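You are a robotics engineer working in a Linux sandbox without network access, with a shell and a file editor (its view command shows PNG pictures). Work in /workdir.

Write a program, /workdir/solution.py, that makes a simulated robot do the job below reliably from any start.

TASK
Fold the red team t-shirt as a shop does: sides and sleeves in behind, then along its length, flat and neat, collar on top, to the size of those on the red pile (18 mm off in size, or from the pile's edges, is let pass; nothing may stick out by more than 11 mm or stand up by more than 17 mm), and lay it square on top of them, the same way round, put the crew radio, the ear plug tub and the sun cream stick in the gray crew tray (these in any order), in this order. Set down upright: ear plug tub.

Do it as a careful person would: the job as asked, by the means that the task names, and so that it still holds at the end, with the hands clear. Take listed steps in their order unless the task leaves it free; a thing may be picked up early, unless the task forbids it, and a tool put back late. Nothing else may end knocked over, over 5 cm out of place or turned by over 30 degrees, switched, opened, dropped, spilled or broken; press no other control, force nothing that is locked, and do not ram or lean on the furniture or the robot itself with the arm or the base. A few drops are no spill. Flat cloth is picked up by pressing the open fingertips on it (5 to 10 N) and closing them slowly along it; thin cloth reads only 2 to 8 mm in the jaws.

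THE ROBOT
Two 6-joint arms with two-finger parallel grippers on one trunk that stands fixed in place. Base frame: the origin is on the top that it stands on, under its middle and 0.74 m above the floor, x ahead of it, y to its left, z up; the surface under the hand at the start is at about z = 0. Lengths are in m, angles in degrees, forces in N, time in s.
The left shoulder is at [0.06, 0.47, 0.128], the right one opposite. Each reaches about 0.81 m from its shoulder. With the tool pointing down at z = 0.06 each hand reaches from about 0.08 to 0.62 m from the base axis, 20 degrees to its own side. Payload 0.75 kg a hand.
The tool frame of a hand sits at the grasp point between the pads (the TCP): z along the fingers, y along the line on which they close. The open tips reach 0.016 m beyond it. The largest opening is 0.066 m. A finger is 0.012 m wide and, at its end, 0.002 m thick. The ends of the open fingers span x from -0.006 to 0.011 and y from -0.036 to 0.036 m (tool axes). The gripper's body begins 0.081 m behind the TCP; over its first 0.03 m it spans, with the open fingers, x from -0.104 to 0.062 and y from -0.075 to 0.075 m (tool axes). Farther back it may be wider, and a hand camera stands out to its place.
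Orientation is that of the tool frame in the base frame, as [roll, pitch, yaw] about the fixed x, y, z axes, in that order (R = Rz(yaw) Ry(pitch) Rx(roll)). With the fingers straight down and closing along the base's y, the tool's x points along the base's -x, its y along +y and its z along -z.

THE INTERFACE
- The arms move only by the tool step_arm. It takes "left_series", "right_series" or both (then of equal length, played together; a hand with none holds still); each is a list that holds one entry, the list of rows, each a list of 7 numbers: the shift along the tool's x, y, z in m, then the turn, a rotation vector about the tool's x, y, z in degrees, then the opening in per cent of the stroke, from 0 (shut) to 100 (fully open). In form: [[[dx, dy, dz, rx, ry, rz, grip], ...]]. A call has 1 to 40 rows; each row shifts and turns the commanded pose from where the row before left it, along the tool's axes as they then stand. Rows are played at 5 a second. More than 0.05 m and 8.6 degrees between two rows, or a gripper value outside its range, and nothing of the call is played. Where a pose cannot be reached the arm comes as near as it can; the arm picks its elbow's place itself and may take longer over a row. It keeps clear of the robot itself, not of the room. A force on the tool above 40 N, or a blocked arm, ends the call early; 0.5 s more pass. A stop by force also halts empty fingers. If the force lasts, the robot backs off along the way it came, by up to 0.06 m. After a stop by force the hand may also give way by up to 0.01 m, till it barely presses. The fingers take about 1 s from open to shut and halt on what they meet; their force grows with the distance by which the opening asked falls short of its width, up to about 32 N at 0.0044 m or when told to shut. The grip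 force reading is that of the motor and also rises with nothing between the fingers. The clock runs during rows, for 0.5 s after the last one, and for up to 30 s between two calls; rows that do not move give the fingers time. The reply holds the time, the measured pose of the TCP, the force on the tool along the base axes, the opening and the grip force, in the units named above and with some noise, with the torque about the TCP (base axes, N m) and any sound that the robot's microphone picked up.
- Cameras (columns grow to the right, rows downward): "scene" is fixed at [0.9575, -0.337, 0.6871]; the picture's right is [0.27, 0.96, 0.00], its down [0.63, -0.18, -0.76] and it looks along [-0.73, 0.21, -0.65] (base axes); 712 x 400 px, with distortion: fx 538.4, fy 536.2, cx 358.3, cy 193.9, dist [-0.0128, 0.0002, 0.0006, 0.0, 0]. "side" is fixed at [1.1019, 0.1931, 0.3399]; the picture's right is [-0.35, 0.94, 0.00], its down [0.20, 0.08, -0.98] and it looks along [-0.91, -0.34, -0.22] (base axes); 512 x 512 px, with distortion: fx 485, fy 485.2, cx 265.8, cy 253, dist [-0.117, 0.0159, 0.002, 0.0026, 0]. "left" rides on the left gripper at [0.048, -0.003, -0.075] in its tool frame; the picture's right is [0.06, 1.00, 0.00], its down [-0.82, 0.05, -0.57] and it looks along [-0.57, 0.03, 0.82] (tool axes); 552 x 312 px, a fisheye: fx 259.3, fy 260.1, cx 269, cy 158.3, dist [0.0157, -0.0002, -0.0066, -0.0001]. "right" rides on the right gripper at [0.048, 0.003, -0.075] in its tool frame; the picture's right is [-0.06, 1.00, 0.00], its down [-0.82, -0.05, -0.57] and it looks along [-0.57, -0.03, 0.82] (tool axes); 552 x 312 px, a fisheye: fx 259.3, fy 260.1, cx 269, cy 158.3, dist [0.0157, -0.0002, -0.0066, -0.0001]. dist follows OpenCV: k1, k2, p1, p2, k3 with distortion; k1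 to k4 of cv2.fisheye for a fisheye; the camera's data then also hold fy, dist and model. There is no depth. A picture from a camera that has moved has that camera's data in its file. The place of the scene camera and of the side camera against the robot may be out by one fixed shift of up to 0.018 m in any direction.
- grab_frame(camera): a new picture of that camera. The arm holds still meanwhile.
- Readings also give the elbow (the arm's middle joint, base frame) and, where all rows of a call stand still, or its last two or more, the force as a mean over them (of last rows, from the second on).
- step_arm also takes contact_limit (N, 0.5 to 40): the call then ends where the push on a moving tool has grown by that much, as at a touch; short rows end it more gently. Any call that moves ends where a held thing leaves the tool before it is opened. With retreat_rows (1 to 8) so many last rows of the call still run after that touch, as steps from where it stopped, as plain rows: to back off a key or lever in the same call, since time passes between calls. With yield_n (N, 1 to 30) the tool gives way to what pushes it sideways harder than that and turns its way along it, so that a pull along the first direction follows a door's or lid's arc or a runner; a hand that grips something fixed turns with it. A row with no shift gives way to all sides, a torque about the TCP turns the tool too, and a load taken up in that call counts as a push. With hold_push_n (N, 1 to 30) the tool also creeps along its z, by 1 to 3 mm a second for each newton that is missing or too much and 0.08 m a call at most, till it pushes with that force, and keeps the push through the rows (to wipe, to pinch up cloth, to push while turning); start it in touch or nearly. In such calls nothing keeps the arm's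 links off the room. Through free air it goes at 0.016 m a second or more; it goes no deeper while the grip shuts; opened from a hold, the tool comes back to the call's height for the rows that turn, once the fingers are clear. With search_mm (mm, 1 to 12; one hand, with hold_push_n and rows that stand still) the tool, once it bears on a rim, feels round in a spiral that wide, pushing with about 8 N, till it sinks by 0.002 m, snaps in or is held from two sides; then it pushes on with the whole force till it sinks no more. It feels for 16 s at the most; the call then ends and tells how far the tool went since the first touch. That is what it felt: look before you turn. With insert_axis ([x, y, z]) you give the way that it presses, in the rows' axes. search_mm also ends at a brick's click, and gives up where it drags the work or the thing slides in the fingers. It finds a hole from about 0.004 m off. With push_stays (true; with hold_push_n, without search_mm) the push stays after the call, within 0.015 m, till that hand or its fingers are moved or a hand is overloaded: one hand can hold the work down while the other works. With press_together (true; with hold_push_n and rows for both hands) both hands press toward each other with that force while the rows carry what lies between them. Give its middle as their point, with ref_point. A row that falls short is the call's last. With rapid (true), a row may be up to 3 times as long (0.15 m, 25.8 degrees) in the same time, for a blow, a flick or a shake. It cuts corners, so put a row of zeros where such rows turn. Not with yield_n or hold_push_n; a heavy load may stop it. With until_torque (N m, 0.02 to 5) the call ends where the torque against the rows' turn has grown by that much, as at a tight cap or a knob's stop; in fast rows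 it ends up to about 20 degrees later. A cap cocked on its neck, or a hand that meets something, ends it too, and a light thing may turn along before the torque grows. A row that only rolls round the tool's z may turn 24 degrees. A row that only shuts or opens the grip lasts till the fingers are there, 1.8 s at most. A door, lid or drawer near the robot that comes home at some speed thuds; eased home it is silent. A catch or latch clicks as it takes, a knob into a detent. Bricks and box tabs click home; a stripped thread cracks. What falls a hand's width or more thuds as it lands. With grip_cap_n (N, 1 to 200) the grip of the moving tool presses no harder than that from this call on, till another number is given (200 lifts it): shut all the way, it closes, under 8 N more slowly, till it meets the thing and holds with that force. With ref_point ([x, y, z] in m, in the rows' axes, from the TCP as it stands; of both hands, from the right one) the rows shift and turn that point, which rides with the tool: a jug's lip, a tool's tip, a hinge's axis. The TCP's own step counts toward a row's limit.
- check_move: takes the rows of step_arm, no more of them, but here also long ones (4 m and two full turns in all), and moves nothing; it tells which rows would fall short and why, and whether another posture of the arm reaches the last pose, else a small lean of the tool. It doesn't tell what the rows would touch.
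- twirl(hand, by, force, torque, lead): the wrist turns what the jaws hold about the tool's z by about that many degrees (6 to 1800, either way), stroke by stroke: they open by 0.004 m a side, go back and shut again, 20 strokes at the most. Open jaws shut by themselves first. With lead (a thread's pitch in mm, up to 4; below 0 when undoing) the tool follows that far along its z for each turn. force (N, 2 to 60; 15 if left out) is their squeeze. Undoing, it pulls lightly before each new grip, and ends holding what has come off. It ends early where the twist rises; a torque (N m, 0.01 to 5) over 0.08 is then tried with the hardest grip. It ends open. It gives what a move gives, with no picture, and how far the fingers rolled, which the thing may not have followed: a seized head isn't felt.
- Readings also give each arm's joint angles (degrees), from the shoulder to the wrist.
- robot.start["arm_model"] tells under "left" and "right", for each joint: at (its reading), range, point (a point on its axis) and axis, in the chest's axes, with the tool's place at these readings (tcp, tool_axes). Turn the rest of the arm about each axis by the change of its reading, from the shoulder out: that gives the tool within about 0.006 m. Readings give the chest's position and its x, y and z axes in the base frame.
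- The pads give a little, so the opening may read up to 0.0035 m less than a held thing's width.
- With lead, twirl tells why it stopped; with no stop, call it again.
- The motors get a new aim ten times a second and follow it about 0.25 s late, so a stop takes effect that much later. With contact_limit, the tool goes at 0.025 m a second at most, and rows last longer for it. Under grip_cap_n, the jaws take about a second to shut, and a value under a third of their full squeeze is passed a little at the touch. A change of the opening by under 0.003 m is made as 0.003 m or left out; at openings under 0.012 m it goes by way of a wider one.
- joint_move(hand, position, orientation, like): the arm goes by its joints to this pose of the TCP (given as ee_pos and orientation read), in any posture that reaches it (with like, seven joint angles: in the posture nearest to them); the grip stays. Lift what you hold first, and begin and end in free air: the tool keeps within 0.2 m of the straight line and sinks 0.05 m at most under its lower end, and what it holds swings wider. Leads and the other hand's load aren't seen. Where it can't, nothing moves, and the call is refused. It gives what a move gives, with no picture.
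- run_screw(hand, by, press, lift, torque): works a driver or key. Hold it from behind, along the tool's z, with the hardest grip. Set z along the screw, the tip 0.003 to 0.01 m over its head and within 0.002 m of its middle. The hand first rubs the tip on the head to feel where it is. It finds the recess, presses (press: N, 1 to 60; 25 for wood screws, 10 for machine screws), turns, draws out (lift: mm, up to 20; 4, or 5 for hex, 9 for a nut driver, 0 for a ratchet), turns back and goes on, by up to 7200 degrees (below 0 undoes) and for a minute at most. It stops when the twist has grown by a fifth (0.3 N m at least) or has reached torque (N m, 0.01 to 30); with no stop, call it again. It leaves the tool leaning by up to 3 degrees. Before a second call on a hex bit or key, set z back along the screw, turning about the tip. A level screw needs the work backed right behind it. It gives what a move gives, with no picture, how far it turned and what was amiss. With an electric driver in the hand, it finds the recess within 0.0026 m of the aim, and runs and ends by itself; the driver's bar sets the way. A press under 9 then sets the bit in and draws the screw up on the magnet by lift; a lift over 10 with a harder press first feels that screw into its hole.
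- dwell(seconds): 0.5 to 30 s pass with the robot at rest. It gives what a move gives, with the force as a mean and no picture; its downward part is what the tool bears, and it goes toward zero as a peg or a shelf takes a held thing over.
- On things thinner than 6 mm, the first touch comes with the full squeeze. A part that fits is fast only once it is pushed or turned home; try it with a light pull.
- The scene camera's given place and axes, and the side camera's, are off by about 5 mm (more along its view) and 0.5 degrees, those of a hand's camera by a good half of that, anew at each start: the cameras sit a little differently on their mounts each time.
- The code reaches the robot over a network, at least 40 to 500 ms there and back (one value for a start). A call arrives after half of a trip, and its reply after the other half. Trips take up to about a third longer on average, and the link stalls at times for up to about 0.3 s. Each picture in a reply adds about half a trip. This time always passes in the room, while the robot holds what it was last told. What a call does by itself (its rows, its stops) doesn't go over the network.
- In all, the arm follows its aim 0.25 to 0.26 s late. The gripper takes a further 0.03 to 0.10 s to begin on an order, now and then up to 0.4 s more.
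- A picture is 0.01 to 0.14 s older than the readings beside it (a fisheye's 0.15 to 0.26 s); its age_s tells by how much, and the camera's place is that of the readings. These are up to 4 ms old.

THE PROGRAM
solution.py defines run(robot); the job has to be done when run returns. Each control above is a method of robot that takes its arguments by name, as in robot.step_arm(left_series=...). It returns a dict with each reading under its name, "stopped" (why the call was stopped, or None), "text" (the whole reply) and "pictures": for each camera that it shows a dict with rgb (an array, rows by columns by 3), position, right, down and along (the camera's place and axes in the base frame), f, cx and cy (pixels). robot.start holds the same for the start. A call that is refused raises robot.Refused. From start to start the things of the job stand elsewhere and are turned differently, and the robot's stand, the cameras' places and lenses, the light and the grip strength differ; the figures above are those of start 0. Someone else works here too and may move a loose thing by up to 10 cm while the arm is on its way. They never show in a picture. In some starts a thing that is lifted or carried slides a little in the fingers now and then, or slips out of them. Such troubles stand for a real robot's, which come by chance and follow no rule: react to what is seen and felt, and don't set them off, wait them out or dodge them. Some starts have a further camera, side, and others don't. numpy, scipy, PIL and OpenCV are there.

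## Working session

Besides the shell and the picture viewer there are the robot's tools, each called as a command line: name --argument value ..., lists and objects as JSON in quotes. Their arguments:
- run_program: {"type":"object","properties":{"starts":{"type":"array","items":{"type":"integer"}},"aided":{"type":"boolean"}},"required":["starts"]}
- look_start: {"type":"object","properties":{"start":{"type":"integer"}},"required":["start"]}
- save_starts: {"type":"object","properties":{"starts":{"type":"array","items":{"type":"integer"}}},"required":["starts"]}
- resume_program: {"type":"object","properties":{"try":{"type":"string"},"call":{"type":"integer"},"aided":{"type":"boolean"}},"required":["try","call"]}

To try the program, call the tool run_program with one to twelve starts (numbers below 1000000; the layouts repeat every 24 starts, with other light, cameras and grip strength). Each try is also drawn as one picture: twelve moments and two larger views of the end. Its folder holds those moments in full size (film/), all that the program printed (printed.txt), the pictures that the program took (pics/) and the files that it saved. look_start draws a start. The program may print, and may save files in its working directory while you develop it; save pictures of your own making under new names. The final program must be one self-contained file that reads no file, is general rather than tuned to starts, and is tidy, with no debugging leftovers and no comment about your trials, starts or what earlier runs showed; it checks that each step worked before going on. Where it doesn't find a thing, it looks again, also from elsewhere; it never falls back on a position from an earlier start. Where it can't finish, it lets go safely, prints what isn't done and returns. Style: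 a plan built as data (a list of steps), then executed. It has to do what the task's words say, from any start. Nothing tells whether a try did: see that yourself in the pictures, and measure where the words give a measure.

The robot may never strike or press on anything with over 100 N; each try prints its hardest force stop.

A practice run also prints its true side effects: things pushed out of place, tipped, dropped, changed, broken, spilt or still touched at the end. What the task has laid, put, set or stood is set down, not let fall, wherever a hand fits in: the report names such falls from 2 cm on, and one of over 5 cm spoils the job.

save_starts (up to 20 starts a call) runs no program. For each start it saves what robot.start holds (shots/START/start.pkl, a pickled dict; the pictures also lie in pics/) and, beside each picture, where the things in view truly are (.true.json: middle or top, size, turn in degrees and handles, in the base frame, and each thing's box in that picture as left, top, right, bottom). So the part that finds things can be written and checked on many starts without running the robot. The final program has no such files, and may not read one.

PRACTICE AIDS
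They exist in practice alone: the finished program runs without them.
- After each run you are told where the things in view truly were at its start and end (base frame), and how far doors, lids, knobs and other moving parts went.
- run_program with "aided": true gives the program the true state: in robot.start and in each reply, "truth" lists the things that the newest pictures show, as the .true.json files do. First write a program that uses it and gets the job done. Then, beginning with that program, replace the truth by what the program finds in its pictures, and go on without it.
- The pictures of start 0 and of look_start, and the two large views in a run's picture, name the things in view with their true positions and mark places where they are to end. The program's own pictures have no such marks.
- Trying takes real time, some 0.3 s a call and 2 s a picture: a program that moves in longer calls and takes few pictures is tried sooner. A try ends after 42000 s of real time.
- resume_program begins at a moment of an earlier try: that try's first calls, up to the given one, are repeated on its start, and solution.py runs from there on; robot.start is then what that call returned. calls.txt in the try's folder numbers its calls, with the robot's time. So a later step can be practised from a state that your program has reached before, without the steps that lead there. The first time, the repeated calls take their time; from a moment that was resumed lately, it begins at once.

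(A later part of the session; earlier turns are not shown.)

View /workdir/view/a.png

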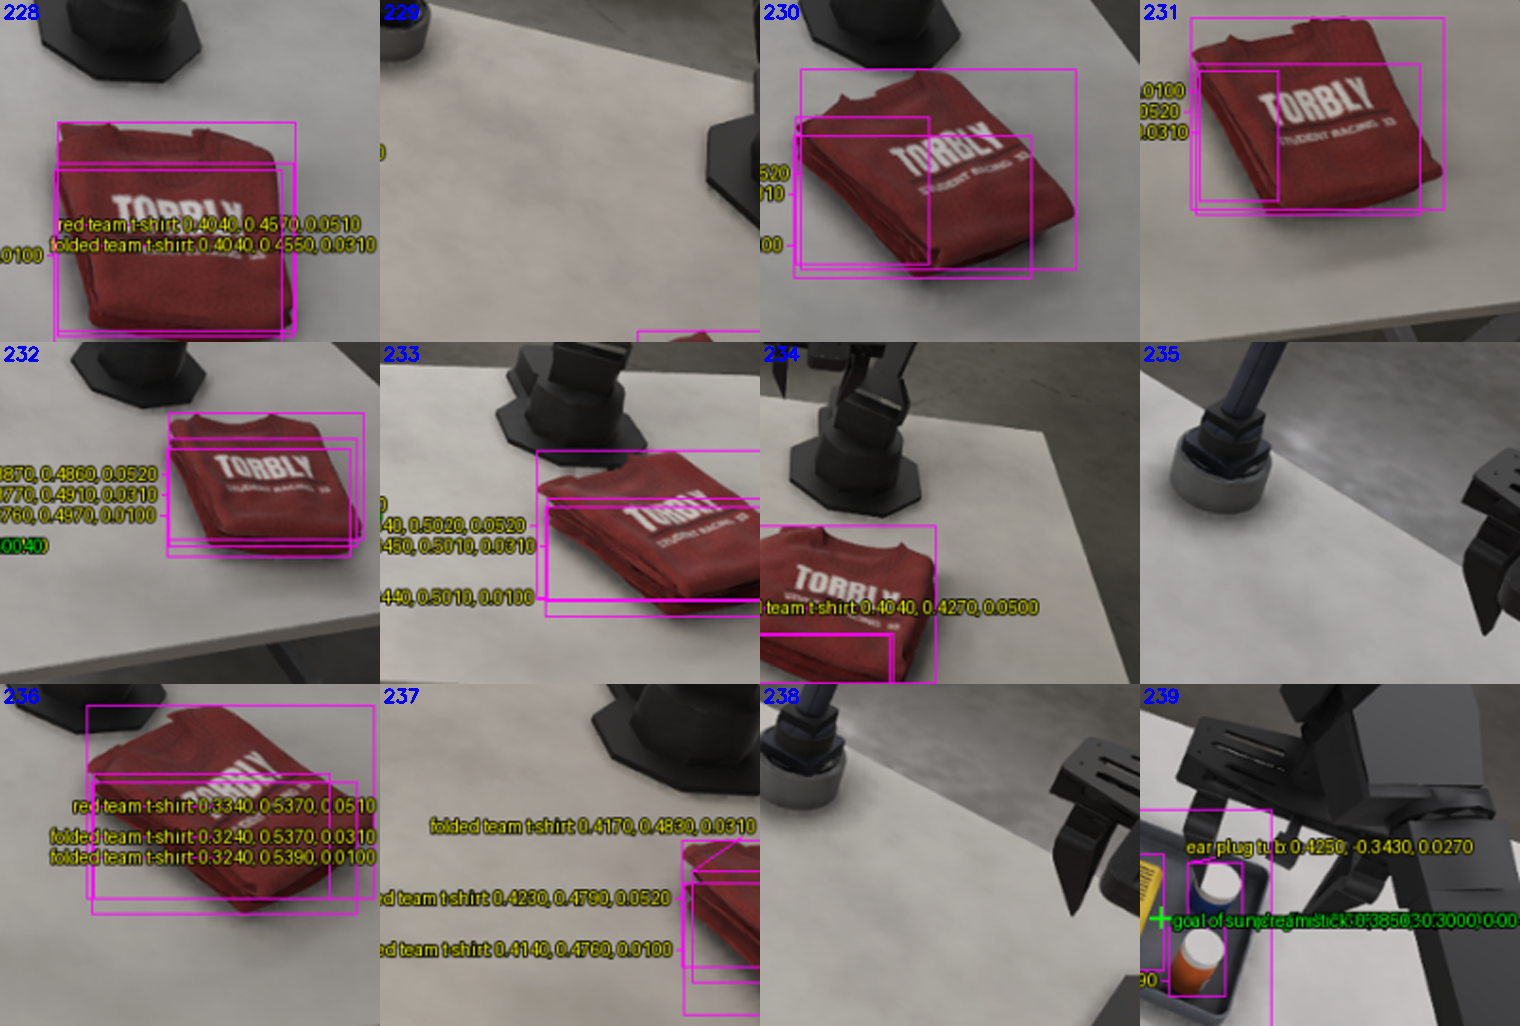

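run_program --starts '[240,241,242,243,244,245,246,247,248,249,250,251]' --aided false

```text
start 240: the program ran to its end; ended at 466 s after 245 calls; force stops 0; side effects: none; picture: runs/097_start240/film.png
truly, at the start (base frame, m): red team t-shirt middle [0.321, 0.1, 0.002], its own corners (two of the hem, then the upper outer ends) [[0.581, -0.082, 0.002], [0.581, 0.282, 0.003], [0.194, 0.374, 0.003], [0.194, -0.174, 0.003]], the middle of its top edge [0.097, 0.1, 0.002], 100% lying open; crew radio middle [0.506, -0.208, 0.015], turned 96.0 degrees; gray crew tray top [0.335, -0.3, 0.004], turned 90.0 degrees; ear plug tub middle [0.49, -0.286, 0.023], turned 103.0 degrees; sun cream stick middle [0.475, -0.392, 0.035], turned 111.0 degrees; folded team t-shirt middle [0.342, 0.545, 0.031], turned 118.0 degrees; gray crew tray middle [0.335, -0.3, 0.015], turned 90.0 degrees; folded team t-shirt middle [0.346, 0.542, 0.01], turned 116.0 degrees
truly, at the end (base frame, m): red team t-shirt middle [0.347, 0.552, 0.051], its own corners (two of the hem, then the upper outer ends) [[0.263, 0.448, 0.052], [0.221, 0.514, 0.051], [0.343, 0.472, 0.056], [0.283, 0.589, 0.051]], the middle of its top edge [0.244, 0.504, 0.05], 28% lying open; crew radio middle [0.32, -0.267, 0.019], turned 90.0 degrees; gray crew tray top [0.335, -0.3, 0.004], turned 90.0 degrees; ear plug tub middle [0.378, -0.342, 0.027], turned 62.0 degrees; sun cream stick middle [0.289, -0.347, 0.039], turned 121.0 degrees; gray crew tray middle [0.335, -0.3, 0.015], turned 90.0 degrees; folded team t-shirt middle [0.335, 0.548, 0.031], turned 119.0 degrees; folded team t-shirt middle [0.335, 0.548, 0.01], turned 118.0 degrees

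start 241: the program ran to its end; ended at 415 s after 238 calls; force stops 0; side effects: none; picture: runs/097_start241/film.png
truly, at the start (base frame, m): red team t-shirt middle [0.321, 0.05, 0.002], its own corners (two of the hem, then the upper outer ends) [[0.581, -0.132, 0.002], [0.581, 0.232, 0.003], [0.194, 0.324, 0.003], [0.194, -0.224, 0.003]], the middle of its top edge [0.097, 0.05, 0.002], 100% lying open; crew radio middle [0.417, -0.208, 0.015], turned 77.0 degrees; gray crew tray top [0.335, -0.35, 0.004], turned 90.0 degrees; ear plug tub middle [0.501, -0.335, 0.023], turned 73.0 degrees; sun cream stick middle [0.539, -0.415, 0.035], turned 76.0 degrees; folded team t-shirt middle [0.359, 0.49, 0.031], turned 91.0 degrees; folded team t-shirt middle [0.362, 0.486, 0.01], turned 89.0 degrees; gray crew tray middle [0.335, -0.35, 0.015], turned 90.0 degrees
truly, at the end (base frame, m): red team t-shirt middle [0.365, 0.496, 0.052], its own corners (two of the hem, then the upper outer ends) [[0.237, 0.44, 0.05], [0.238, 0.546, 0.051], [0.313, 0.436, 0.055], [0.328, 0.55, 0.054]], the middle of its top edge [0.25, 0.491, 0.049], 29% lying open; crew radio middle [0.318, -0.318, 0.019], turned 90.0 degrees; gray crew tray top [0.335, -0.35, 0.004], turned 90.0 degrees; ear plug tub middle [0.376, -0.394, 0.027], turned 62.0 degrees; sun cream stick middle [0.287, -0.397, 0.039], turned 97.0 degrees; folded team t-shirt middle [0.359, 0.494, 0.031], turned 91.0 degrees; gray crew tray middle [0.335, -0.35, 0.015], turned 90.0 degrees; folded team t-shirt middle [0.359, 0.493, 0.01], turned 90.0 degrees

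start 242: the program ran to its end; ended at 397 s after 230 calls; force stops 0; side effects: none; picture: runs/097_start242/film.png
truly, at the start (base frame, m): red team t-shirt middle [0.321, 0.0, 0.002], its own corners (two of the hem, then the upper outer ends) [[0.581, -0.182, 0.002], [0.581, 0.182, 0.003], [0.194, 0.274, 0.003], [0.194, -0.274, 0.003]], the middle of its top edge [0.097, 0.0, 0.002], 100% lying open; crew radio middle [0.384, -0.236, 0.015], turned 80.0 degrees; gray crew tray top [0.335, -0.4, 0.004], turned 90.0 degrees; ear plug tub middle [0.477, -0.397, 0.023], turned 66.0 degrees; sun cream stick middle [0.53, -0.316, 0.035], turned 85.0 degrees; folded team t-shirt middle [0.406, 0.4, 0.031], turned 89.0 degrees; folded team t-shirt middle [0.409, 0.398, 0.01], turned 87.0 degrees; gray crew tray middle [0.335, -0.4, 0.015], turned 90.0 degrees
truly, at the end (base frame, m): red team t-shirt middle [0.423, 0.396, 0.053], its own corners (two of the hem, then the upper outer ends) [[0.303, 0.365, 0.052], [0.301, 0.41, 0.056], [0.384, 0.311, 0.057], [0.374, 0.452, 0.051]], the middle of its top edge [0.309, 0.397, 0.054], 26% lying open; crew radio middle [0.317, -0.373, 0.019], turned 90.0 degrees; gray crew tray top [0.335, -0.4, 0.004], turned 90.0 degrees; ear plug tub middle [0.376, -0.448, 0.027], turned 106.0 degrees; sun cream stick middle [0.288, -0.453, 0.039], turned 96.0 degrees; folded team t-shirt middle [0.413, 0.407, 0.031], turned 90.0 degrees; gray crew tray middle [0.335, -0.4, 0.015], turned 90.0 degrees; folded team t-shirt middle [0.413, 0.406, 0.01], turned 89.0 degrees

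start 243: the program ran to its end; ended at 432 s after 245 calls; force stops 0; side effects: none; picture: runs/097_start243/film.png
truly, at the start (base frame, m): red team t-shirt middle [0.321, 0.1, 0.002], its own corners (two of the hem, then the upper outer ends) [[0.581, -0.082, 0.002], [0.581, 0.282, 0.003], [0.194, 0.374, 0.003], [0.194, -0.174, 0.003]], the middle of its top edge [0.097, 0.1, 0.002], 100% lying open; crew radio middle [0.499, -0.222, 0.015], turned 85.0 degrees; gray crew tray top [0.335, -0.3, 0.004], turned 90.0 degrees; ear plug tub middle [0.527, -0.3, 0.023], turned 117.0 degrees; sun cream stick middle [0.49, -0.369, 0.035], turned 118.0 degrees; gray crew tray middle [0.335, -0.3, 0.015], turned 90.0 degrees
truly, at the end (base frame, m): red team t-shirt middle [0.417, 0.474, 0.052], its own corners (two of the hem, then the upper outer ends) [[0.287, 0.432, 0.049], [0.295, 0.528, 0.051], [0.369, 0.417, 0.061], [0.389, 0.526, 0.05]], the middle of its top edge [0.303, 0.476, 0.049], 28% lying open; crew radio middle [0.317, -0.265, 0.019], turned 90.0 degrees; gray crew tray top [0.335, -0.3, 0.004], turned 90.0 degrees; ear plug tub middle [0.372, -0.34, 0.027], turned 56.0 degrees; sun cream stick middle [0.288, -0.345, 0.039], turned 127.0 degrees; gray crew tray middle [0.335, -0.3, 0.015], turned 90.0 degrees; folded team t-shirt middle [0.412, 0.474, 0.031], turned 89.0 degrees; folded team t-shirt middle [0.412, 0.477, 0.01], turned 88.0 degrees

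start 244: the program ran to its end; ended at 527 s after 286 calls; force stops 0; side effects: none; picture: runs/097_start244/film.png
truly, at the start (base frame, m): red team t-shirt middle [0.321, 0.05, 0.002], its own corners (two of the hem, then the upper outer ends) [[0.581, -0.132, 0.002], [0.581, 0.232, 0.003], [0.194, 0.324, 0.003], [0.194, -0.224, 0.003]], the middle of its top edge [0.097, 0.05, 0.002], 100% lying open; crew radio middle [0.504, -0.226, 0.015], turned 84.0 degrees; gray crew tray top [0.335, -0.35, 0.004], turned 90.0 degrees; ear plug tub middle [0.504, -0.359, 0.023], turned 110.0 degrees; sun cream stick middle [0.48, -0.448, 0.035], turned 98.0 degrees; folded team t-shirt middle [0.397, 0.485, 0.031], turned 78.0 degrees; folded team t-shirt middle [0.399, 0.486, 0.01], turned 75.0 degrees; gray crew tray middle [0.335, -0.35, 0.015], turned 90.0 degrees
truly, at the end (base frame, m): red team t-shirt middle [0.405, 0.487, 0.052], its own corners (two of the hem, then the upper outer ends) [[0.277, 0.457, 0.052], [0.29, 0.532, 0.052], [0.345, 0.445, 0.056], [0.373, 0.55, 0.051]], the middle of its top edge [0.29, 0.493, 0.049], 27% lying open; crew radio middle [0.319, -0.318, 0.019], turned 91.0 degrees; gray crew tray top [0.335, -0.35, 0.004], turned 90.0 degrees; ear plug tub middle [0.374, -0.395, 0.027], turned 102.0 degrees; sun cream stick middle [0.288, -0.398, 0.039], turned 108.0 degrees; gray crew tray middle [0.335, -0.35, 0.015], turned 90.0 degrees; folded team t-shirt middle [0.398, 0.489, 0.031], turned 82.0 degrees; folded team t-shirt middle [0.398, 0.498, 0.01], turned 80.0 degrees
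ear plug tub: it is not between the fingers; trying again

start 245: the program ran to its end; ended at 443 s after 248 calls; force stops 0; side effects: none; picture: runs/097_start245/film.png
truly, at the start (base frame, m): red team t-shirt middle [0.321, 0.05, 0.002], its own corners (two of the hem, then the upper outer ends) [[0.581, -0.132, 0.002], [0.581, 0.232, 0.003], [0.194, 0.324, 0.003], [0.194, -0.224, 0.003]], the middle of its top edge [0.097, 0.05, 0.002], 100% lying open; crew radio middle [0.503, -0.244, 0.015], turned 109.0 degrees; gray crew tray top [0.335, -0.35, 0.004], turned 90.0 degrees; ear plug tub middle [0.556, -0.337, 0.023], turned 82.0 degrees; sun cream stick middle [0.512, -0.41, 0.035], turned 86.0 degrees; folded team t-shirt middle [0.386, 0.475, 0.031], turned 94.0 degrees; folded team t-shirt middle [0.386, 0.469, 0.01], turned 92.0 degrees; gray crew tray middle [0.335, -0.35, 0.015], turned 90.0 degrees
truly, at the end (base frame, m): red team t-shirt middle [0.4, 0.479, 0.052], its own corners (two of the hem, then the upper outer ends) [[0.277, 0.447, 0.052], [0.273, 0.509, 0.051], [0.35, 0.415, 0.056], [0.365, 0.54, 0.051]], the middle of its top edge [0.289, 0.461, 0.049], 27% lying open; crew radio middle [0.32, -0.32, 0.019], turned 90.0 degrees; gray crew tray top [0.335, -0.35, 0.004], turned 90.0 degrees; ear plug tub middle [0.378, -0.396, 0.027], turned 72.0 degrees; sun cream stick middle [0.29, -0.4, 0.039], turned 96.0 degrees; folded team t-shirt middle [0.391, 0.481, 0.031], turned 95.0 degrees; gray crew tray middle [0.335, -0.35, 0.015], turned 90.0 degrees; folded team t-shirt middle [0.387, 0.479, 0.01], turned 94.0 degrees

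start 246: the program ran to its end; ended at 474 s after 248 calls; force stops 0; side effects: none; picture: runs/097_start246/film.png
truly, at the start (base frame, m): red team t-shirt middle [0.321, 0.05, 0.002], its own corners (two of the hem, then the upper outer ends) [[0.581, -0.132, 0.002], [0.581, 0.232, 0.003], [0.194, 0.324, 0.003], [0.194, -0.224, 0.003]], the middle of its top edge [0.097, 0.05, 0.002], 100% lying open; crew radio middle [0.505, -0.224, 0.015], turned 74.0 degrees; gray crew tray top [0.335, -0.35, 0.004], turned 90.0 degrees; ear plug tub middle [0.508, -0.324, 0.023], turned 78.0 degrees; sun cream stick middle [0.516, -0.421, 0.035], turned 109.0 degrees; folded team t-shirt middle [0.322, 0.493, 0.031], turned 117.0 degrees; folded team t-shirt middle [0.325, 0.491, 0.01], turned 115.0 degrees; gray crew tray middle [0.335, -0.35, 0.015], turned 90.0 degrees
truly, at the end (base frame, m): red team t-shirt middle [0.332, 0.5, 0.052], its own corners (two of the hem, then the upper outer ends) [[0.252, 0.396, 0.051], [0.211, 0.466, 0.051], [0.335, 0.433, 0.055], [0.255, 0.496, 0.05]], the middle of its top edge [0.223, 0.459, 0.051], 28% lying open; crew radio middle [0.319, -0.317, 0.019], turned 90.0 degrees; gray crew tray top [0.335, -0.35, 0.004], turned 90.0 degrees; ear plug tub middle [0.377, -0.392, 0.027], turned 118.0 degrees; sun cream stick middle [0.289, -0.398, 0.039], turned 119.0 degrees; folded team t-shirt middle [0.322, 0.5, 0.031], turned 122.0 degrees; folded team t-shirt middle [0.321, 0.499, 0.01], turned 121.0 degrees; gray crew tray middle [0.335, -0.35, 0.015], turned 90.0 degrees

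start 247: the program ran to its end; ended at 490 s after 256 calls; force stops 0; side effects: none; picture: runs/097_start247/film.png
truly, at the start (base frame, m): red team t-shirt middle [0.371, 0.05, 0.002], its own corners (two of the hem, then the upper outer ends) [[0.631, -0.132, 0.002], [0.631, 0.232, 0.003], [0.244, 0.324, 0.003], [0.244, -0.224, 0.003]], the middle of its top edge [0.147, 0.05, 0.002], 100% lying open; crew radio middle [0.572, -0.248, 0.015], turned 88.0 degrees; gray crew tray top [0.385, -0.35, 0.004], turned 90.0 degrees; ear plug tub middle [0.521, -0.332, 0.023], turned 91.0 degrees; sun cream stick middle [0.578, -0.406, 0.035], turned 102.0 degrees; folded team t-shirt middle [0.373, 0.471, 0.031], turned 110.0 degrees; folded team t-shirt middle [0.375, 0.464, 0.01], turned 108.0 degrees; gray crew tray middle [0.385, -0.35, 0.015], turned 90.0 degrees
truly, at the end (base frame, m): red team t-shirt middle [0.383, 0.48, 0.051], its own corners (two of the hem, then the upper outer ends) [[0.28, 0.401, 0.051], [0.245, 0.489, 0.053], [0.351, 0.405, 0.055], [0.33, 0.509, 0.05]], the middle of its top edge [0.276, 0.44, 0.049], 29% lying open; crew radio middle [0.369, -0.317, 0.019], turned 90.0 degrees; gray crew tray top [0.385, -0.35, 0.004], turned 90.0 degrees; ear plug tub middle [0.424, -0.394, 0.027], turned 130.0 degrees; sun cream stick middle [0.339, -0.398, 0.039], turned 112.0 degrees; folded team t-shirt middle [0.378, 0.474, 0.031], turned 111.0 degrees; folded team t-shirt middle [0.377, 0.472, 0.01], turned 110.0 degrees; gray crew tray middle [0.385, -0.35, 0.015], turned 90.0 degrees

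start 248: the program ran to its end; ended at 511 s after 268 calls; force stops 0; side effects: none; picture: runs/097_start248/film.png
truly, at the start (base frame, m): red team t-shirt middle [0.321, 0.05, 0.002], its own corners (two of the hem, then the upper outer ends) [[0.581, -0.132, 0.002], [0.581, 0.232, 0.003], [0.194, 0.324, 0.003], [0.194, -0.224, 0.003]], the middle of its top edge [0.097, 0.05, 0.002], 100% lying open; crew radio middle [0.502, -0.259, 0.015], turned 82.0 degrees; gray crew tray top [0.335, -0.35, 0.004], turned 90.0 degrees; ear plug tub middle [0.541, -0.353, 0.023], turned 69.0 degrees; sun cream stick middle [0.482, -0.428, 0.035], turned 88.0 degrees; folded team t-shirt middle [0.359, 0.476, 0.031], turned 70.0 degrees; folded team t-shirt middle [0.36, 0.47, 0.01], turned 67.0 degrees; gray crew tray middle [0.335, -0.35, 0.015], turned 90.0 degrees
truly, at the end (base frame, m): red team t-shirt middle [0.37, 0.472, 0.052], its own corners (two of the hem, then the upper outer ends) [[0.235, 0.469, 0.05], [0.255, 0.545, 0.053], [0.306, 0.434, 0.055], [0.354, 0.539, 0.051]], the middle of its top edge [0.269, 0.509, 0.047], 28% lying open; crew radio middle [0.321, -0.318, 0.019], turned 91.0 degrees; gray crew tray top [0.335, -0.35, 0.004], turned 90.0 degrees; ear plug tub middle [0.376, -0.394, 0.027], turned 30.0 degrees; sun cream stick middle [0.288, -0.398, 0.039], turned 98.0 degrees; folded team t-shirt middle [0.361, 0.473, 0.031], turned 75.0 degrees; folded team t-shirt middle [0.36, 0.479, 0.01], turned 74.0 degrees; gray crew tray middle [0.335, -0.35, 0.015], turned 90.0 degrees

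start 249: the program ran to its end; ended at 531 s after 249 calls; force stops 0; side effects: none; picture: runs/097_start249/film.png
truly, at the start (base frame, m): red team t-shirt middle [0.371, 0.1, 0.002], its own corners (two of the hem, then the upper outer ends) [[0.631, -0.082, 0.002], [0.631, 0.282, 0.003], [0.244, 0.374, 0.003], [0.244, -0.174, 0.003]], the middle of its top edge [0.147, 0.1, 0.002], 100% lying open; crew radio middle [0.572, -0.193, 0.015], turned 92.0 degrees; gray crew tray top [0.385, -0.3, 0.004], turned 90.0 degrees; ear plug tub middle [0.528, -0.337, 0.023], turned 80.0 degrees; sun cream stick middle [0.548, -0.406, 0.035], turned 70.0 degrees; gray crew tray middle [0.385, -0.3, 0.015], turned 90.0 degrees
truly, at the end (base frame, m): red team t-shirt middle [0.374, 0.53, 0.052], its own corners (two of the hem, then the upper outer ends) [[0.242, 0.524, 0.055], [0.265, 0.598, 0.051], [0.316, 0.469, 0.056], [0.343, 0.576, 0.049]], the middle of its top edge [0.262, 0.543, 0.054], 27% lying open; crew radio middle [0.367, -0.27, 0.019], turned 90.0 degrees; gray crew tray top [0.385, -0.3, 0.004], turned 90.0 degrees; ear plug tub middle [0.423, -0.346, 0.027], turned 70.0 degrees; sun cream stick middle [0.336, -0.35, 0.039], turned 107.0 degrees; folded team t-shirt middle [0.365, 0.532, 0.031], turned 81.0 degrees; gray crew tray middle [0.385, -0.3, 0.015], turned 90.0 degrees; folded team t-shirt middle [0.363, 0.54, 0.01], turned 80.0 degrees

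start 250: the program ran to its end; ended at 441 s after 231 calls; force stops 0; side effects: none; picture: runs/097_start250/film.png
truly, at the start (base frame, m): red team t-shirt middle [0.321, 0.05, 0.002], its own corners (two of the hem, then the upper outer ends) [[0.581, -0.132, 0.002], [0.581, 0.232, 0.003], [0.194, 0.324, 0.003], [0.194, -0.224, 0.003]], the middle of its top edge [0.097, 0.05, 0.002], 100% lying open; crew radio middle [0.517, -0.218, 0.015], turned 97.0 degrees; gray crew tray top [0.335, -0.35, 0.004], turned 90.0 degrees; ear plug tub middle [0.475, -0.324, 0.023], turned 108.0 degrees; sun cream stick middle [0.548, -0.419, 0.035], turned 105.0 degrees; folded team t-shirt middle [0.397, 0.475, 0.031], turned 108.0 degrees; folded team t-shirt middle [0.399, 0.465, 0.01], turned 105.0 degrees; gray crew tray middle [0.335, -0.35, 0.015], turned 90.0 degrees
truly, at the end (base frame, m): red team t-shirt middle [0.402, 0.481, 0.052], its own corners (two of the hem, then the upper outer ends) [[0.294, 0.402, 0.051], [0.266, 0.49, 0.051], [0.382, 0.408, 0.055], [0.356, 0.528, 0.051]], the middle of its top edge [0.296, 0.447, 0.048], 28% lying open; crew radio middle [0.322, -0.32, 0.019], turned 89.0 degrees; gray crew tray top [0.335, -0.35, 0.004], turned 90.0 degrees; ear plug tub middle [0.376, -0.395, 0.027], turned 98.0 degrees; sun cream stick middle [0.289, -0.4, 0.039], turned 115.0 degrees; folded team t-shirt middle [0.393, 0.48, 0.031], turned 108.0 degrees; gray crew tray middle [0.335, -0.35, 0.015], turned 90.0 degrees; folded team t-shirt middle [0.389, 0.473, 0.01], turned 106.0 degrees

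start 251: the program ran to its end; ended at 423 s after 231 calls; force stops 0; side effects: none; picture: runs/097_start251/film.png
truly, at the start (base frame, m): red team t-shirt middle [0.321, 0.1, 0.002], its own corners (two of the hem, then the upper outer ends) [[0.581, -0.082, 0.002], [0.581, 0.282, 0.003], [0.194, 0.374, 0.003], [0.194, -0.174, 0.003]], the middle of its top edge [0.097, 0.1, 0.002], 100% lying open; crew radio middle [0.523, -0.219, 0.015], turned 91.0 degrees; gray crew tray top [0.335, -0.3, 0.004], turned 90.0 degrees; ear plug tub middle [0.53, -0.288, 0.023], turned 92.0 degrees; sun cream stick middle [0.504, -0.351, 0.035], turned 94.0 degrees; gray crew tray middle [0.335, -0.3, 0.015], turned 90.0 degrees
truly, at the end (base frame, m): red team t-shirt middle [0.429, 0.501, 0.052], its own corners (two of the hem, then the upper outer ends) [[0.313, 0.438, 0.05], [0.286, 0.532, 0.045], [0.383, 0.445, 0.055], [0.382, 0.55, 0.051]], the middle of its top edge [0.32, 0.504, 0.048], 29% lying open; crew radio middle [0.321, -0.271, 0.019], turned 90.0 degrees; gray crew tray top [0.335, -0.3, 0.004], turned 90.0 degrees; ear plug tub middle [0.381, -0.343, 0.027], turned 82.0 degrees; sun cream stick middle [0.29, -0.349, 0.039], turned 96.0 degrees; gray crew tray middle [0.335, -0.3, 0.015], turned 90.0 degrees; folded team t-shirt middle [0.421, 0.497, 0.031], turned 96.0 degrees; folded team t-shirt middle [0.418, 0.494, 0.01], turned 95.0 degrees
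```

```bash
cd /workdir; OMP_NUM_THREADS=1 timeout 560 python3 dev/fu.py 097; cp view/a.png view/fu097.png
```

```text
097/240 lay w217 | L[107,107,101] R[111,109,102] w218 fit u[-134,119] v[-107,106] seen 0.88
097/241 lay w221 | L[115,109,101] R[106,102,96] w221 fit u[-134,109] v[-105,115] seen 0.91
097/242 lay w220 | L[106,106,101] R[120,115,101] w226 fit u[-136,119] v[-110,107] seen 0.89
097/243 lay w220 | L[112,108,101] R[109,106,96] w221 fit u[-134,111] v[-106,112] seen 0.92
097/244 lay w219 | L[107,107,99] R[112,108,100] w219 fit u[-134,118] v[-113,105] seen 0.89
097/245 lay w212 | L[107,107,100] R[108,107,101] w215 fit u[-134,114] v[-104,106] seen 0.89
097/246 lay w223 | L[110,107,101] R[114,109,102] w224 fit u[-134,125] v[-108,108] seen 0.91
097/247 lay w222 | L[117,115,107] R[106,104,97] w223 fit u[-134,111] v[-102,118] seen 0.94
097/248 lay w222 | L[114,110,99] R[107,103,100] w221 fit u[-134,112] v[-107,107] seen 0.87
097/249 lay w223 | L[114,110,102] R[109,106,96] w223 fit u[-134,116] v[-104,108] seen 0.85
097/250 lay w219 | L[113,108,102] R[107,104,99] w220 fit u[-132,118] v[-107,111] seen 0.94
097/251 lay w223 | L[115,114,105] R[113,104,96] w228 fit u[-137,119] v[-112,113] seen 0.91
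```

View /workdir/view/fu097.png

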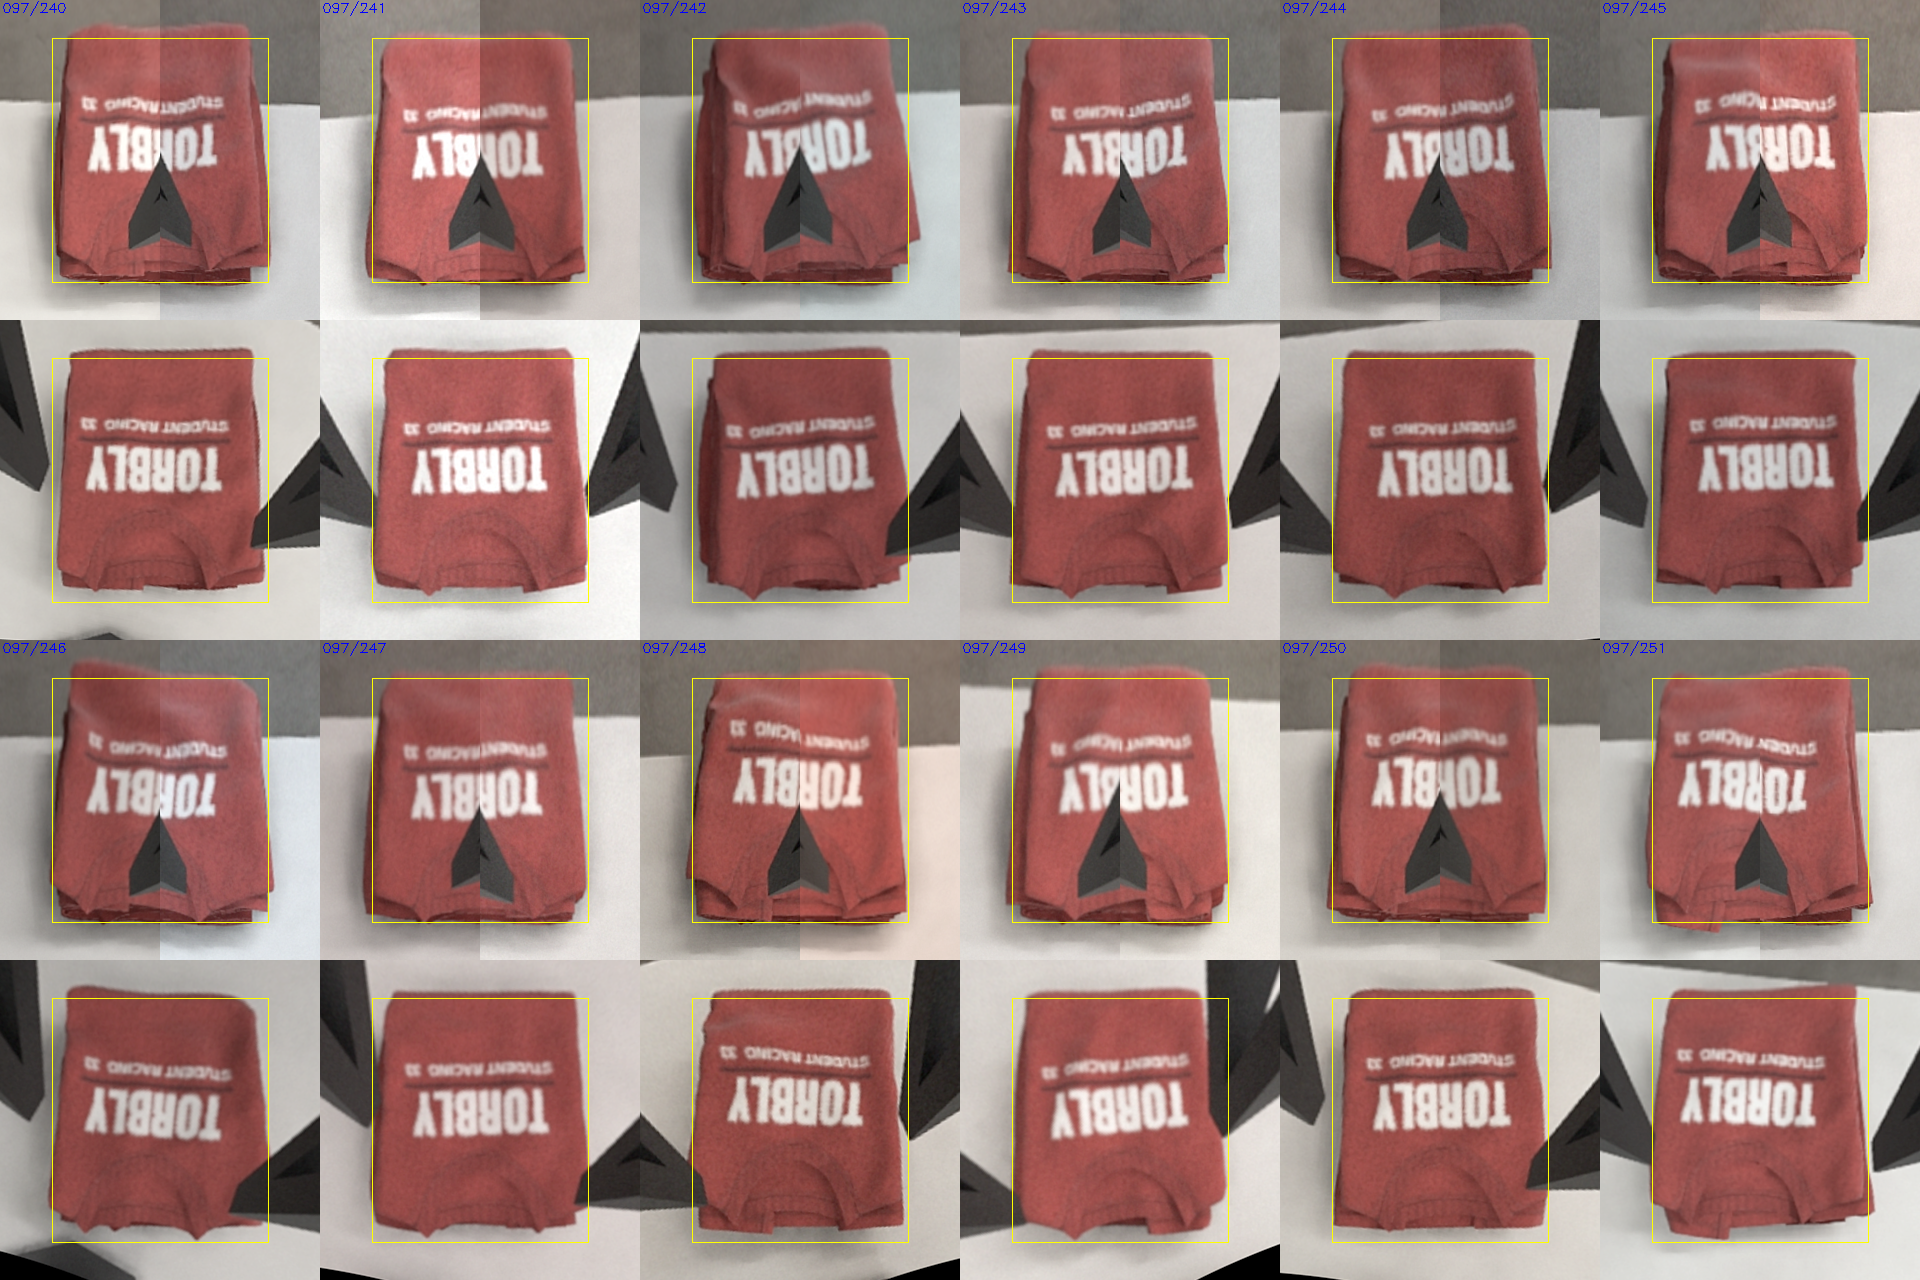

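```bash
cd /workdir; cat dev/tl.py | head -30; cat src/60_pile.py
```

```text
# tl.py run... : ortho of the package after length, on the pile after lay (left, right hand) and after return, in the TRUE upper slab's frame
import sys; sys.path.insert(0,'/workdir/dev')
import re,glob,json,pickle,cv2,numpy as np
from cam import project
def top(c,x,y,yaw,z,S=0.16,n=320,box=True,txt=''):
    u=np.linspace(S,-S,n); U,V=np.meshgrid(u,u,indexing='ij'); a=np.radians(yaw)
    P=np.dstack([x+U*np.cos(a)-V*np.sin(a),y+U*np.sin(a)+V*np.cos(a),np.full((n,n),z)])
    px=project(c,P).astype(np.float32); im=cv2.remap(c['rgb'],px[...,0],px[...,1],cv2.INTER_CUBIC)[:,:,::-1].copy()
    im=np.clip(255*(im/255.)**0.75,0,255).astype(np.uint8); k=n/(2*S)
    if box: cv2.polylines(im,[np.round(np.array([(-.1075,-.122),(.1075,-.122),(.1075,.122),(-.1075,.122)])*k+n/2).astype(np.int32)],True,(0,255,255),1)
    cv2.putText(im,txt,(2,12),0,0.45,(255,0,0),1); return im
def info(d):
    step=None; o={}
    for l in open(d+'/log.txt'):
        if l.startswith('== '): step=l.split()[1]
        m=re.match(r'   TRUE folded.*(\[.*\]) (\S+)',l)
        if m and json.loads(m[1])[2]>20: o[step]=(*(np.array(json.loads(m[1])[:2])/1e3),float(m[2])-90)
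        m=re.match(r'   shirt fit   \((.*?)\)',l)
        if m: o['fit'+step]=[float(x) for x in m[1].split(',')]
    return o
if __name__=='__main__':
  cols=[]
  for a in sys.argv[1:]:
    for d in sorted(glob.glob(f'/workdir/runs/{a}*')):
        o=info(d); col=[]; nm=d.split('/')[-1].replace('_start','/'); Z=np.zeros((320,320,3),np.uint8)
        ld=lambda s: pickle.load(open(f'{d}/{s}.pkl','rb'))
        try:
            v=[c for c in ld('lay') if c['name'] in ('left','right')]
        except Exception: continue
        f=o.get('fitlength') 
# ---------------------------------------------------------------- the pile
# The pile stands where only the left hand reaches. It is pushed to where both do, and back afterwards.

PILE_OUTLINE = prism([(-0.111, 0.094), (-0.088, 0.104), (0.02, 0.104), (0.110, 0.093), (0.116, 0.02), (0.106, -0.096),
                      (-0.04, -0.105), (-0.090, -0.104), (-0.100, -0.089), (-0.119, -0.089)], 0.008, 0.031)
PILE_HEIGHT = 0.041
PILE_OFFSET = 0.005             # of its outline's origin beyond the middle of its top
PILE_GAP = 0.025                # left between the shirt's fold and the pile
# A face to push on: the way in which that moves the pile, how far from its middle the fingertips then are,
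# and how far before it they come down.
Face = namedtuple("Face", "way depth gap")
LEFT_FACE, RIGHT_FACE = Face(-93, 0.106, 0.02), Face(95, 0.099, 0.02)
NEAR_FACE, FAR_FACE = Face(0, 0.122, 0.02), Face(178, 0.127, 0.03)
# A push: its length, the way's bend (1/m) at its start and end, and by how many degrees the way slants to the face.
Push = namedtuple("Push", "length first last slant")
PUSH_STATIONS = 10
FETCHING_PUSH, RETURNING_PUSH = 0.12, 0.19      # the longest between two looks
TURNING_ARM = 0.011             # a push this far beside the middle bends the pile's way by 1/m
# The fingertips push as low as they can, since higher up they climb the pile's sloping sides.
PUSH_CLEARANCE = 0.002
TIP_CORNERS = np.array([-0.002, 0.0085])        # along the tool's x
PILE_LOOKS = [(0.26, 0.45, 0.28, 0), (0.28, 0.28, 0.28, -10), (0.32, 0.58, 0.26, 10)]


def look_over(rig, frame, hand="left"):
    """A picture with all of the pile in it."""
    way = frame.at(0, 0) - rig.arms[hand].shoulder
    yaw, far = np.degrees(np.arctan2(way[1], way[0])), np.clip(np.hypot(*way[:2]) - 0.36, 0, 0.25)
    tip = frame.at(0, 0, 0.28 - 0.12 * far) - (0.08 + 0.36 * far) * heading(yaw)
    return look_from(rig, {hand: Pose(tip, tool_axes(yaw, 92 * far - 15), STROKE)})


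def on_pile(shirt, pile):
    """The shirt as it would lie square on the pile."""
    return replace(shirt, frame=pile.shifted(-PILE_OFFSET - shirt.length / 2), level=PILE_HEIGHT)


def fit_pile(job, views, guess):
    """Fit the pile's frame, by the shirt's outline once that lies on top."""
    if not job.shirt.level:
        return fit_place(views, RED, PILE_OUTLINE, guess)
    fit = fit_shirt(views, on_pile(job.shirt, guess))
    return fit._replace(values=fit.values.frame.shifted(PILE_OFFSET + fit.values.length / 2))


def find_pile(job):
    """Look down on the pile where it is thought to be, or else search for it."""
    rig = job.rig
    taken = [] if job.shirt.level else [job.shirt.outline()]
    for look in [None] * bool(job.pile) + PILE_LOOKS:
        guess = job.pile
        if look:
            views = look_from(rig, {"left": Pose(np.array(look[:3]), tool_axes(look[3], -10), STROKE)})
            guess, score = match_outline(views, RED, PILE_OUTLINE, range(-45, 46, 5), taken)
            if score < 0.45:
                continue
        fit = fit_pile(job, look_over(rig, guess), guess)
        if fit.seen > 0.45:
            job.pile = fit.values
            return job.pile
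    raise Failed("the pile is not to be seen")


def note_pile(job):
    job.pile_home = find_pile(job)
    job.rig.park(["left"])


def pushed_along(pile, face, push):
    """The frames through which a push on one face moves the pile."""
    share = np.linspace(0, 1, PUSH_STATIONS + 1)
    yaws = pile.yaw + np.degrees(push.length * (push.first * share + (push.last - push.first) * share ** 2 / 2))
    way = np.radians((yaws[1:] + yaws[:-1]) / 2 + face.way + push.slant)
    x, y = np.cumsum(np.c_[[pile.x, pile.y], np.stack([np.cos(way), np.sin(way)]) * push.length / PUSH_STATIONS], 1)
    return [Frame(*values) for values in zip(x, y, yaws)]


def plan_push(pile, face, cost):
    """The push whose frames have the least cost, the shorter and straighter the better."""
    def effort(values):
        push = Push(*values)
        return cost(pushed_along(pile, face, push)) + push.length * (1 + (push.first ** 2 + push.last ** 2) / 4 + push.slant ** 2 / 25)

    starts = [(length, first, last, 1) for length in np.arange(0.02, 0.55, 0.04) for first in (-3, -1, 1, 3) for last in (-3, -1, 1, 3)]
    bounds = [(0, 0.55), (-4, 4), (-4, 4), (-7, 7)]
    return Push(*optimize.minimize(effort, min(starts, key=effort), bounds=bounds, method="L-BFGS-B").x)


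def at_face(job, hand, face, pile, aside, gap=0.0):
    """The pose with both open fingertips at the foot of a face, or None if that is out of reach."""
    arm, yaw = job.rig.arms[hand], pile.yaw + face.way
    foot = pile.at(0, 0, PUSH_CLEARANCE + job.push_lift) - (face.depth + gap) * heading(yaw) - aside * heading(yaw + 90)
    best_lean = 18 if face is LEFT_FACE and not job.shirt.level else 28
    for lean in sorted(range(8, 51, 2), key=lambda lean: abs(lean - best_lean)):
        axes = tool_axes(yaw - 180, -lean) if face is FAR_FACE else tool_axes(yaw, lean)
        pose = Pose(foot - min(TIP_CORNERS * axes[2, 0]) * UP, axes, STROKE)
        if arm.reaches(pose):
            return pose
    return None


def pushing_way(job, face, push):
    """The hand that gets farther with a push and its poses, from just before the face on. None if neither reaches."""
    frames = pushed_along(job.pile, face, push)
    best_aside = TURNING_ARM * (push.first + push.last) / 2 + face.depth * np.tan(np.radians(push.slant))
    for aside in np.clip(best_aside + np.array([0, -0.02, 0.02, -0.04, 0.04, -0.07, 0.07]), -0.05, 0.05):
        ways = {hand: list(takewhile(bool, [at_face(job, hand, face, frames[0], aside, face.gap)]
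                                     + [at_face(job, hand, face, frame, aside) for frame in frames])) for hand in HANDS}
        hand = max(HANDS, key=lambda hand: len(ways[hand]))
        if len(ways[hand]) > 3:
            return hand, ways[hand]
    return None


def push_pile(job, face, push, longest):
    """Do the first part of a push and look where the pile has got to."""
    rig, share = job.rig, min(1, longest / max(push.length, 0.001))
    push = push._replace(length=share * push.length, last=push.first + share * (push.last - push.first))
    frames, found = pushed_along(job.pile, face, push), pushing_way(job, face, push)
    if not found:
        raise Failed("no hand reaches the side of the pile")
    hand, (start, *way) = found
    if hand == "right":
        rig.park(["left"])
    rig.move({hand: [start._replace(tip=start.tip + 0.12 * UP), start._replace(tip=start.tip + 0.03 * UP)]}, speed=0.2)
    stop = rig.play(rig.route({hand: [start] + way}, speed=0.08))
    tip = rig.where(hand).tip
    caught = stop and np.linalg.norm(tip - start.tip) < face.gap + 0.03
    job.push_lift = min(job.push_lift + 0.002, 0.006) if caught else 0
    job.pile = frames[min(range(len(way)), key=lambda i: np.linalg.norm(way[i].tip - tip))]
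    back = -0.02 * heading(job.pile.yaw + face.way)
    rig.move({hand: [Pose(tip + back + 0.008 * UP), Pose(tip + back + 0.12 * UP)]}, speed=0.2)
    if hand == "right" or stop:
        rig.park([hand])
    find_pile(job)


def fetch_pile(job):
    """Push the pile round the gathered shirt till it stands in line with it, just beyond its fold."""
    shirt = job.shirt
    job.pile_home = find_pile(job)
    goal = shirt.frame.shifted(shirt.length + PILE_GAP + 0.118)
    keep_clear = points_along(shirt.outline()[:, :2], 40)

    def crowding(frames):
        room = min((np.abs(pile.to_own(keep_clear)) - [0.118, 0.105]).max(1).min() for pile in frames[2::2])
        return (max(0, 0.018 - room) / 0.003) ** 2

    def toward(goal, *passes):
        return lambda frames: off_by(frames[-1], goal, *passes) + crowding(frames)

    corner = Frame(*goal.at(0.004, 0.265)[:2], goal.yaw + 4)
    for _ in range(16):
        along, aside = goal.to_own(job.pile.at(0, 0))
        if along < 0.05 and abs(aside) < 0.008 and abs(job.pile.yaw - goal.yaw) < 4.5:
            return job.rig.park(["left"])
        if aside > 0.285:
            face, cost = LEFT_FACE, toward(corner, 0.04, 0.005, 4)
        elif aside > 0.22 and along < -0.005:
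            face, cost = NEAR_FACE, toward(corner, 0.005, 0.03, 3)
        else:
            face, cost = LEFT_FACE if aside > 0 else RIGHT_FACE, toward(goal, 0.012, 0.004, 2)
        push_pile(job, face, plan_push(job.pile, face, cost), FETCHING_PUSH)
    raise Failed("the pile does not get in line with the shirt")


# The fold's way onto the pile, one point a row: along the pile from its middle, and the height.
# It climbs steeply, so as not to shove the pile's top shirt along, and briskly, so that the side folds stay shut.
LAYING_STROKE = [(-0.152, 0.035), (-0.146, 0.058), (-0.136, 0.083), (-0.122, 0.112), (-0.106, 0.15), (-0.092, 0.2),
                 (-0.077, 0.266), (-0.035, 0.245), (0.006, 0.205), (0.045, 0.165), (0.069, 0.132), (0.082, 0.109),
                 (0.092, 0.089), (0.099, 0.074), (0.103, 0.06)]


def check_on_pile(job, tolerance):
    """Look down on both sides of the shirt; its edges have to be this near to the pile's."""
    views = look_from(job.rig, {hand: Pose(job.pile.at(-0.15, 0.11 * arm.side, 0.2), tool_axes(job.pile.yaw), STROKE)
                                for hand, arm in job.rig.arms.items()})
    job.rig.park()
    fit = fit_shirt(views, job.shirt)
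    job.shirt = fit.values
    corners = job.pile.shifted(-PILE_OFFSET).to_own(job.shirt.outline())
    if fit.seen < 0.5 or np.abs(np.r_[corners.max(0), -corners.min(0)] - [0.122, 0.1075] * 2).max() > tolerance:
        raise Failed("the shirt does not lie square on the pile")


def lay_on_pile(job):
    """Draw the fold up over the pile to its far edge. The near edge smooths out the lower half."""
    rig, pile = job.rig, job.pile
    shirt = find_shirt(job, job.shirt)
    room = shirt.frame.to_own(pile.at(-NEAR_FACE.depth, 0))[0]
    pinch(job, across(rig, shirt, shirt.frame, min(shirt.length - 0.014, room - 0.026), CLOTH_Z + 0.004), 0.04)
    carry(rig, [across(rig, shirt, pile, along, z, 0.002) for along, z in LAYING_STROKE], rapid=True, speed=0.7, turn_speed=100)
    leave_fold(rig, heading(pile.yaw))
    job.shirt = on_pile(replace(shirt, edges=dict.fromkeys(shirt.edges, FOLDED_EDGE), skew=0), pile)
    check_on_pile(job, 0.035)


def smooth_shirt(job):
    """Stroke outward over both ends with the open fingertips, which lays down side folds that stand up."""
    rig, frame, z = job.rig, job.shirt.frame, PILE_HEIGHT + 0.024
    for u in (0.068, 0.19):
        way = [{hand: Pose(frame.at(u, arm.side * v, z + rise), tool_axes(frame.yaw - 90 * arm.side, 38), 0.06)
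                for hand, arm in rig.arms.items()} for v, rise in ((0.06, 0.065), (0.06, 0.01), (0.06, 0), (0.135, 0), (0.17, 0.065))]
        rig.move(in_turn(way[:2]), speed=TRAVEL)
        rig.move(in_turn(way[2:4]), speed=0.08)
        rig.move(in_turn(way[4:]), speed=TRAVEL)
    rig.park()
    check_on_pile(job, 0.018)


def return_pile(job):
    home = job.pile_home

    def cost(frames):
        return off_by(frames[-1], home, 0.008, 0.008, 4)

    for _ in range(16):
        if off_by(job.pile, home, 0.011, 0.011, 5) < 1:
            break
        beyond_reach = next((way for way in np.arange(0, 0.3, 0.01)
                             if at_face(job, "left", RIGHT_FACE, job.pile.shifted(0, way), 0, RIGHT_FACE.gap)), 0)
        if beyond_reach:
            face, push = RIGHT_FACE, Push(beyond_reach + 0.035, 0.6, 0.6, 3)
        else:
            choices = [(face, plan_push(job.pile, face, cost)) for face in (RIGHT_FACE, FAR_FACE, LEFT_FACE)]
            face, push = min((choice for choice in choices if pushing_way(job, *choice)), default=(RIGHT_FACE, Push(0, 0, 0, 0)),
                             key=lambda choice: cost(pushed_along(job.pile, *choice)))
            if cost(pushed_along(job.pile, face, push)) > cost([job.pile]) - 0.8:
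                break
        # No hand gets at the near face there, so the pile must not be pushed too far in.
        push_pile(job, face, push, max(0.025, 0.7 * push.length) if face is FAR_FACE else RETURNING_PUSH)
    job.rig.park(["left"])
    if np.hypot(job.pile.x - home.x, job.pile.y - home.y) > 0.04 or abs(job.pile.yaw - home.yaw) > 25:
        raise Failed("the pile is not back in its place")
```

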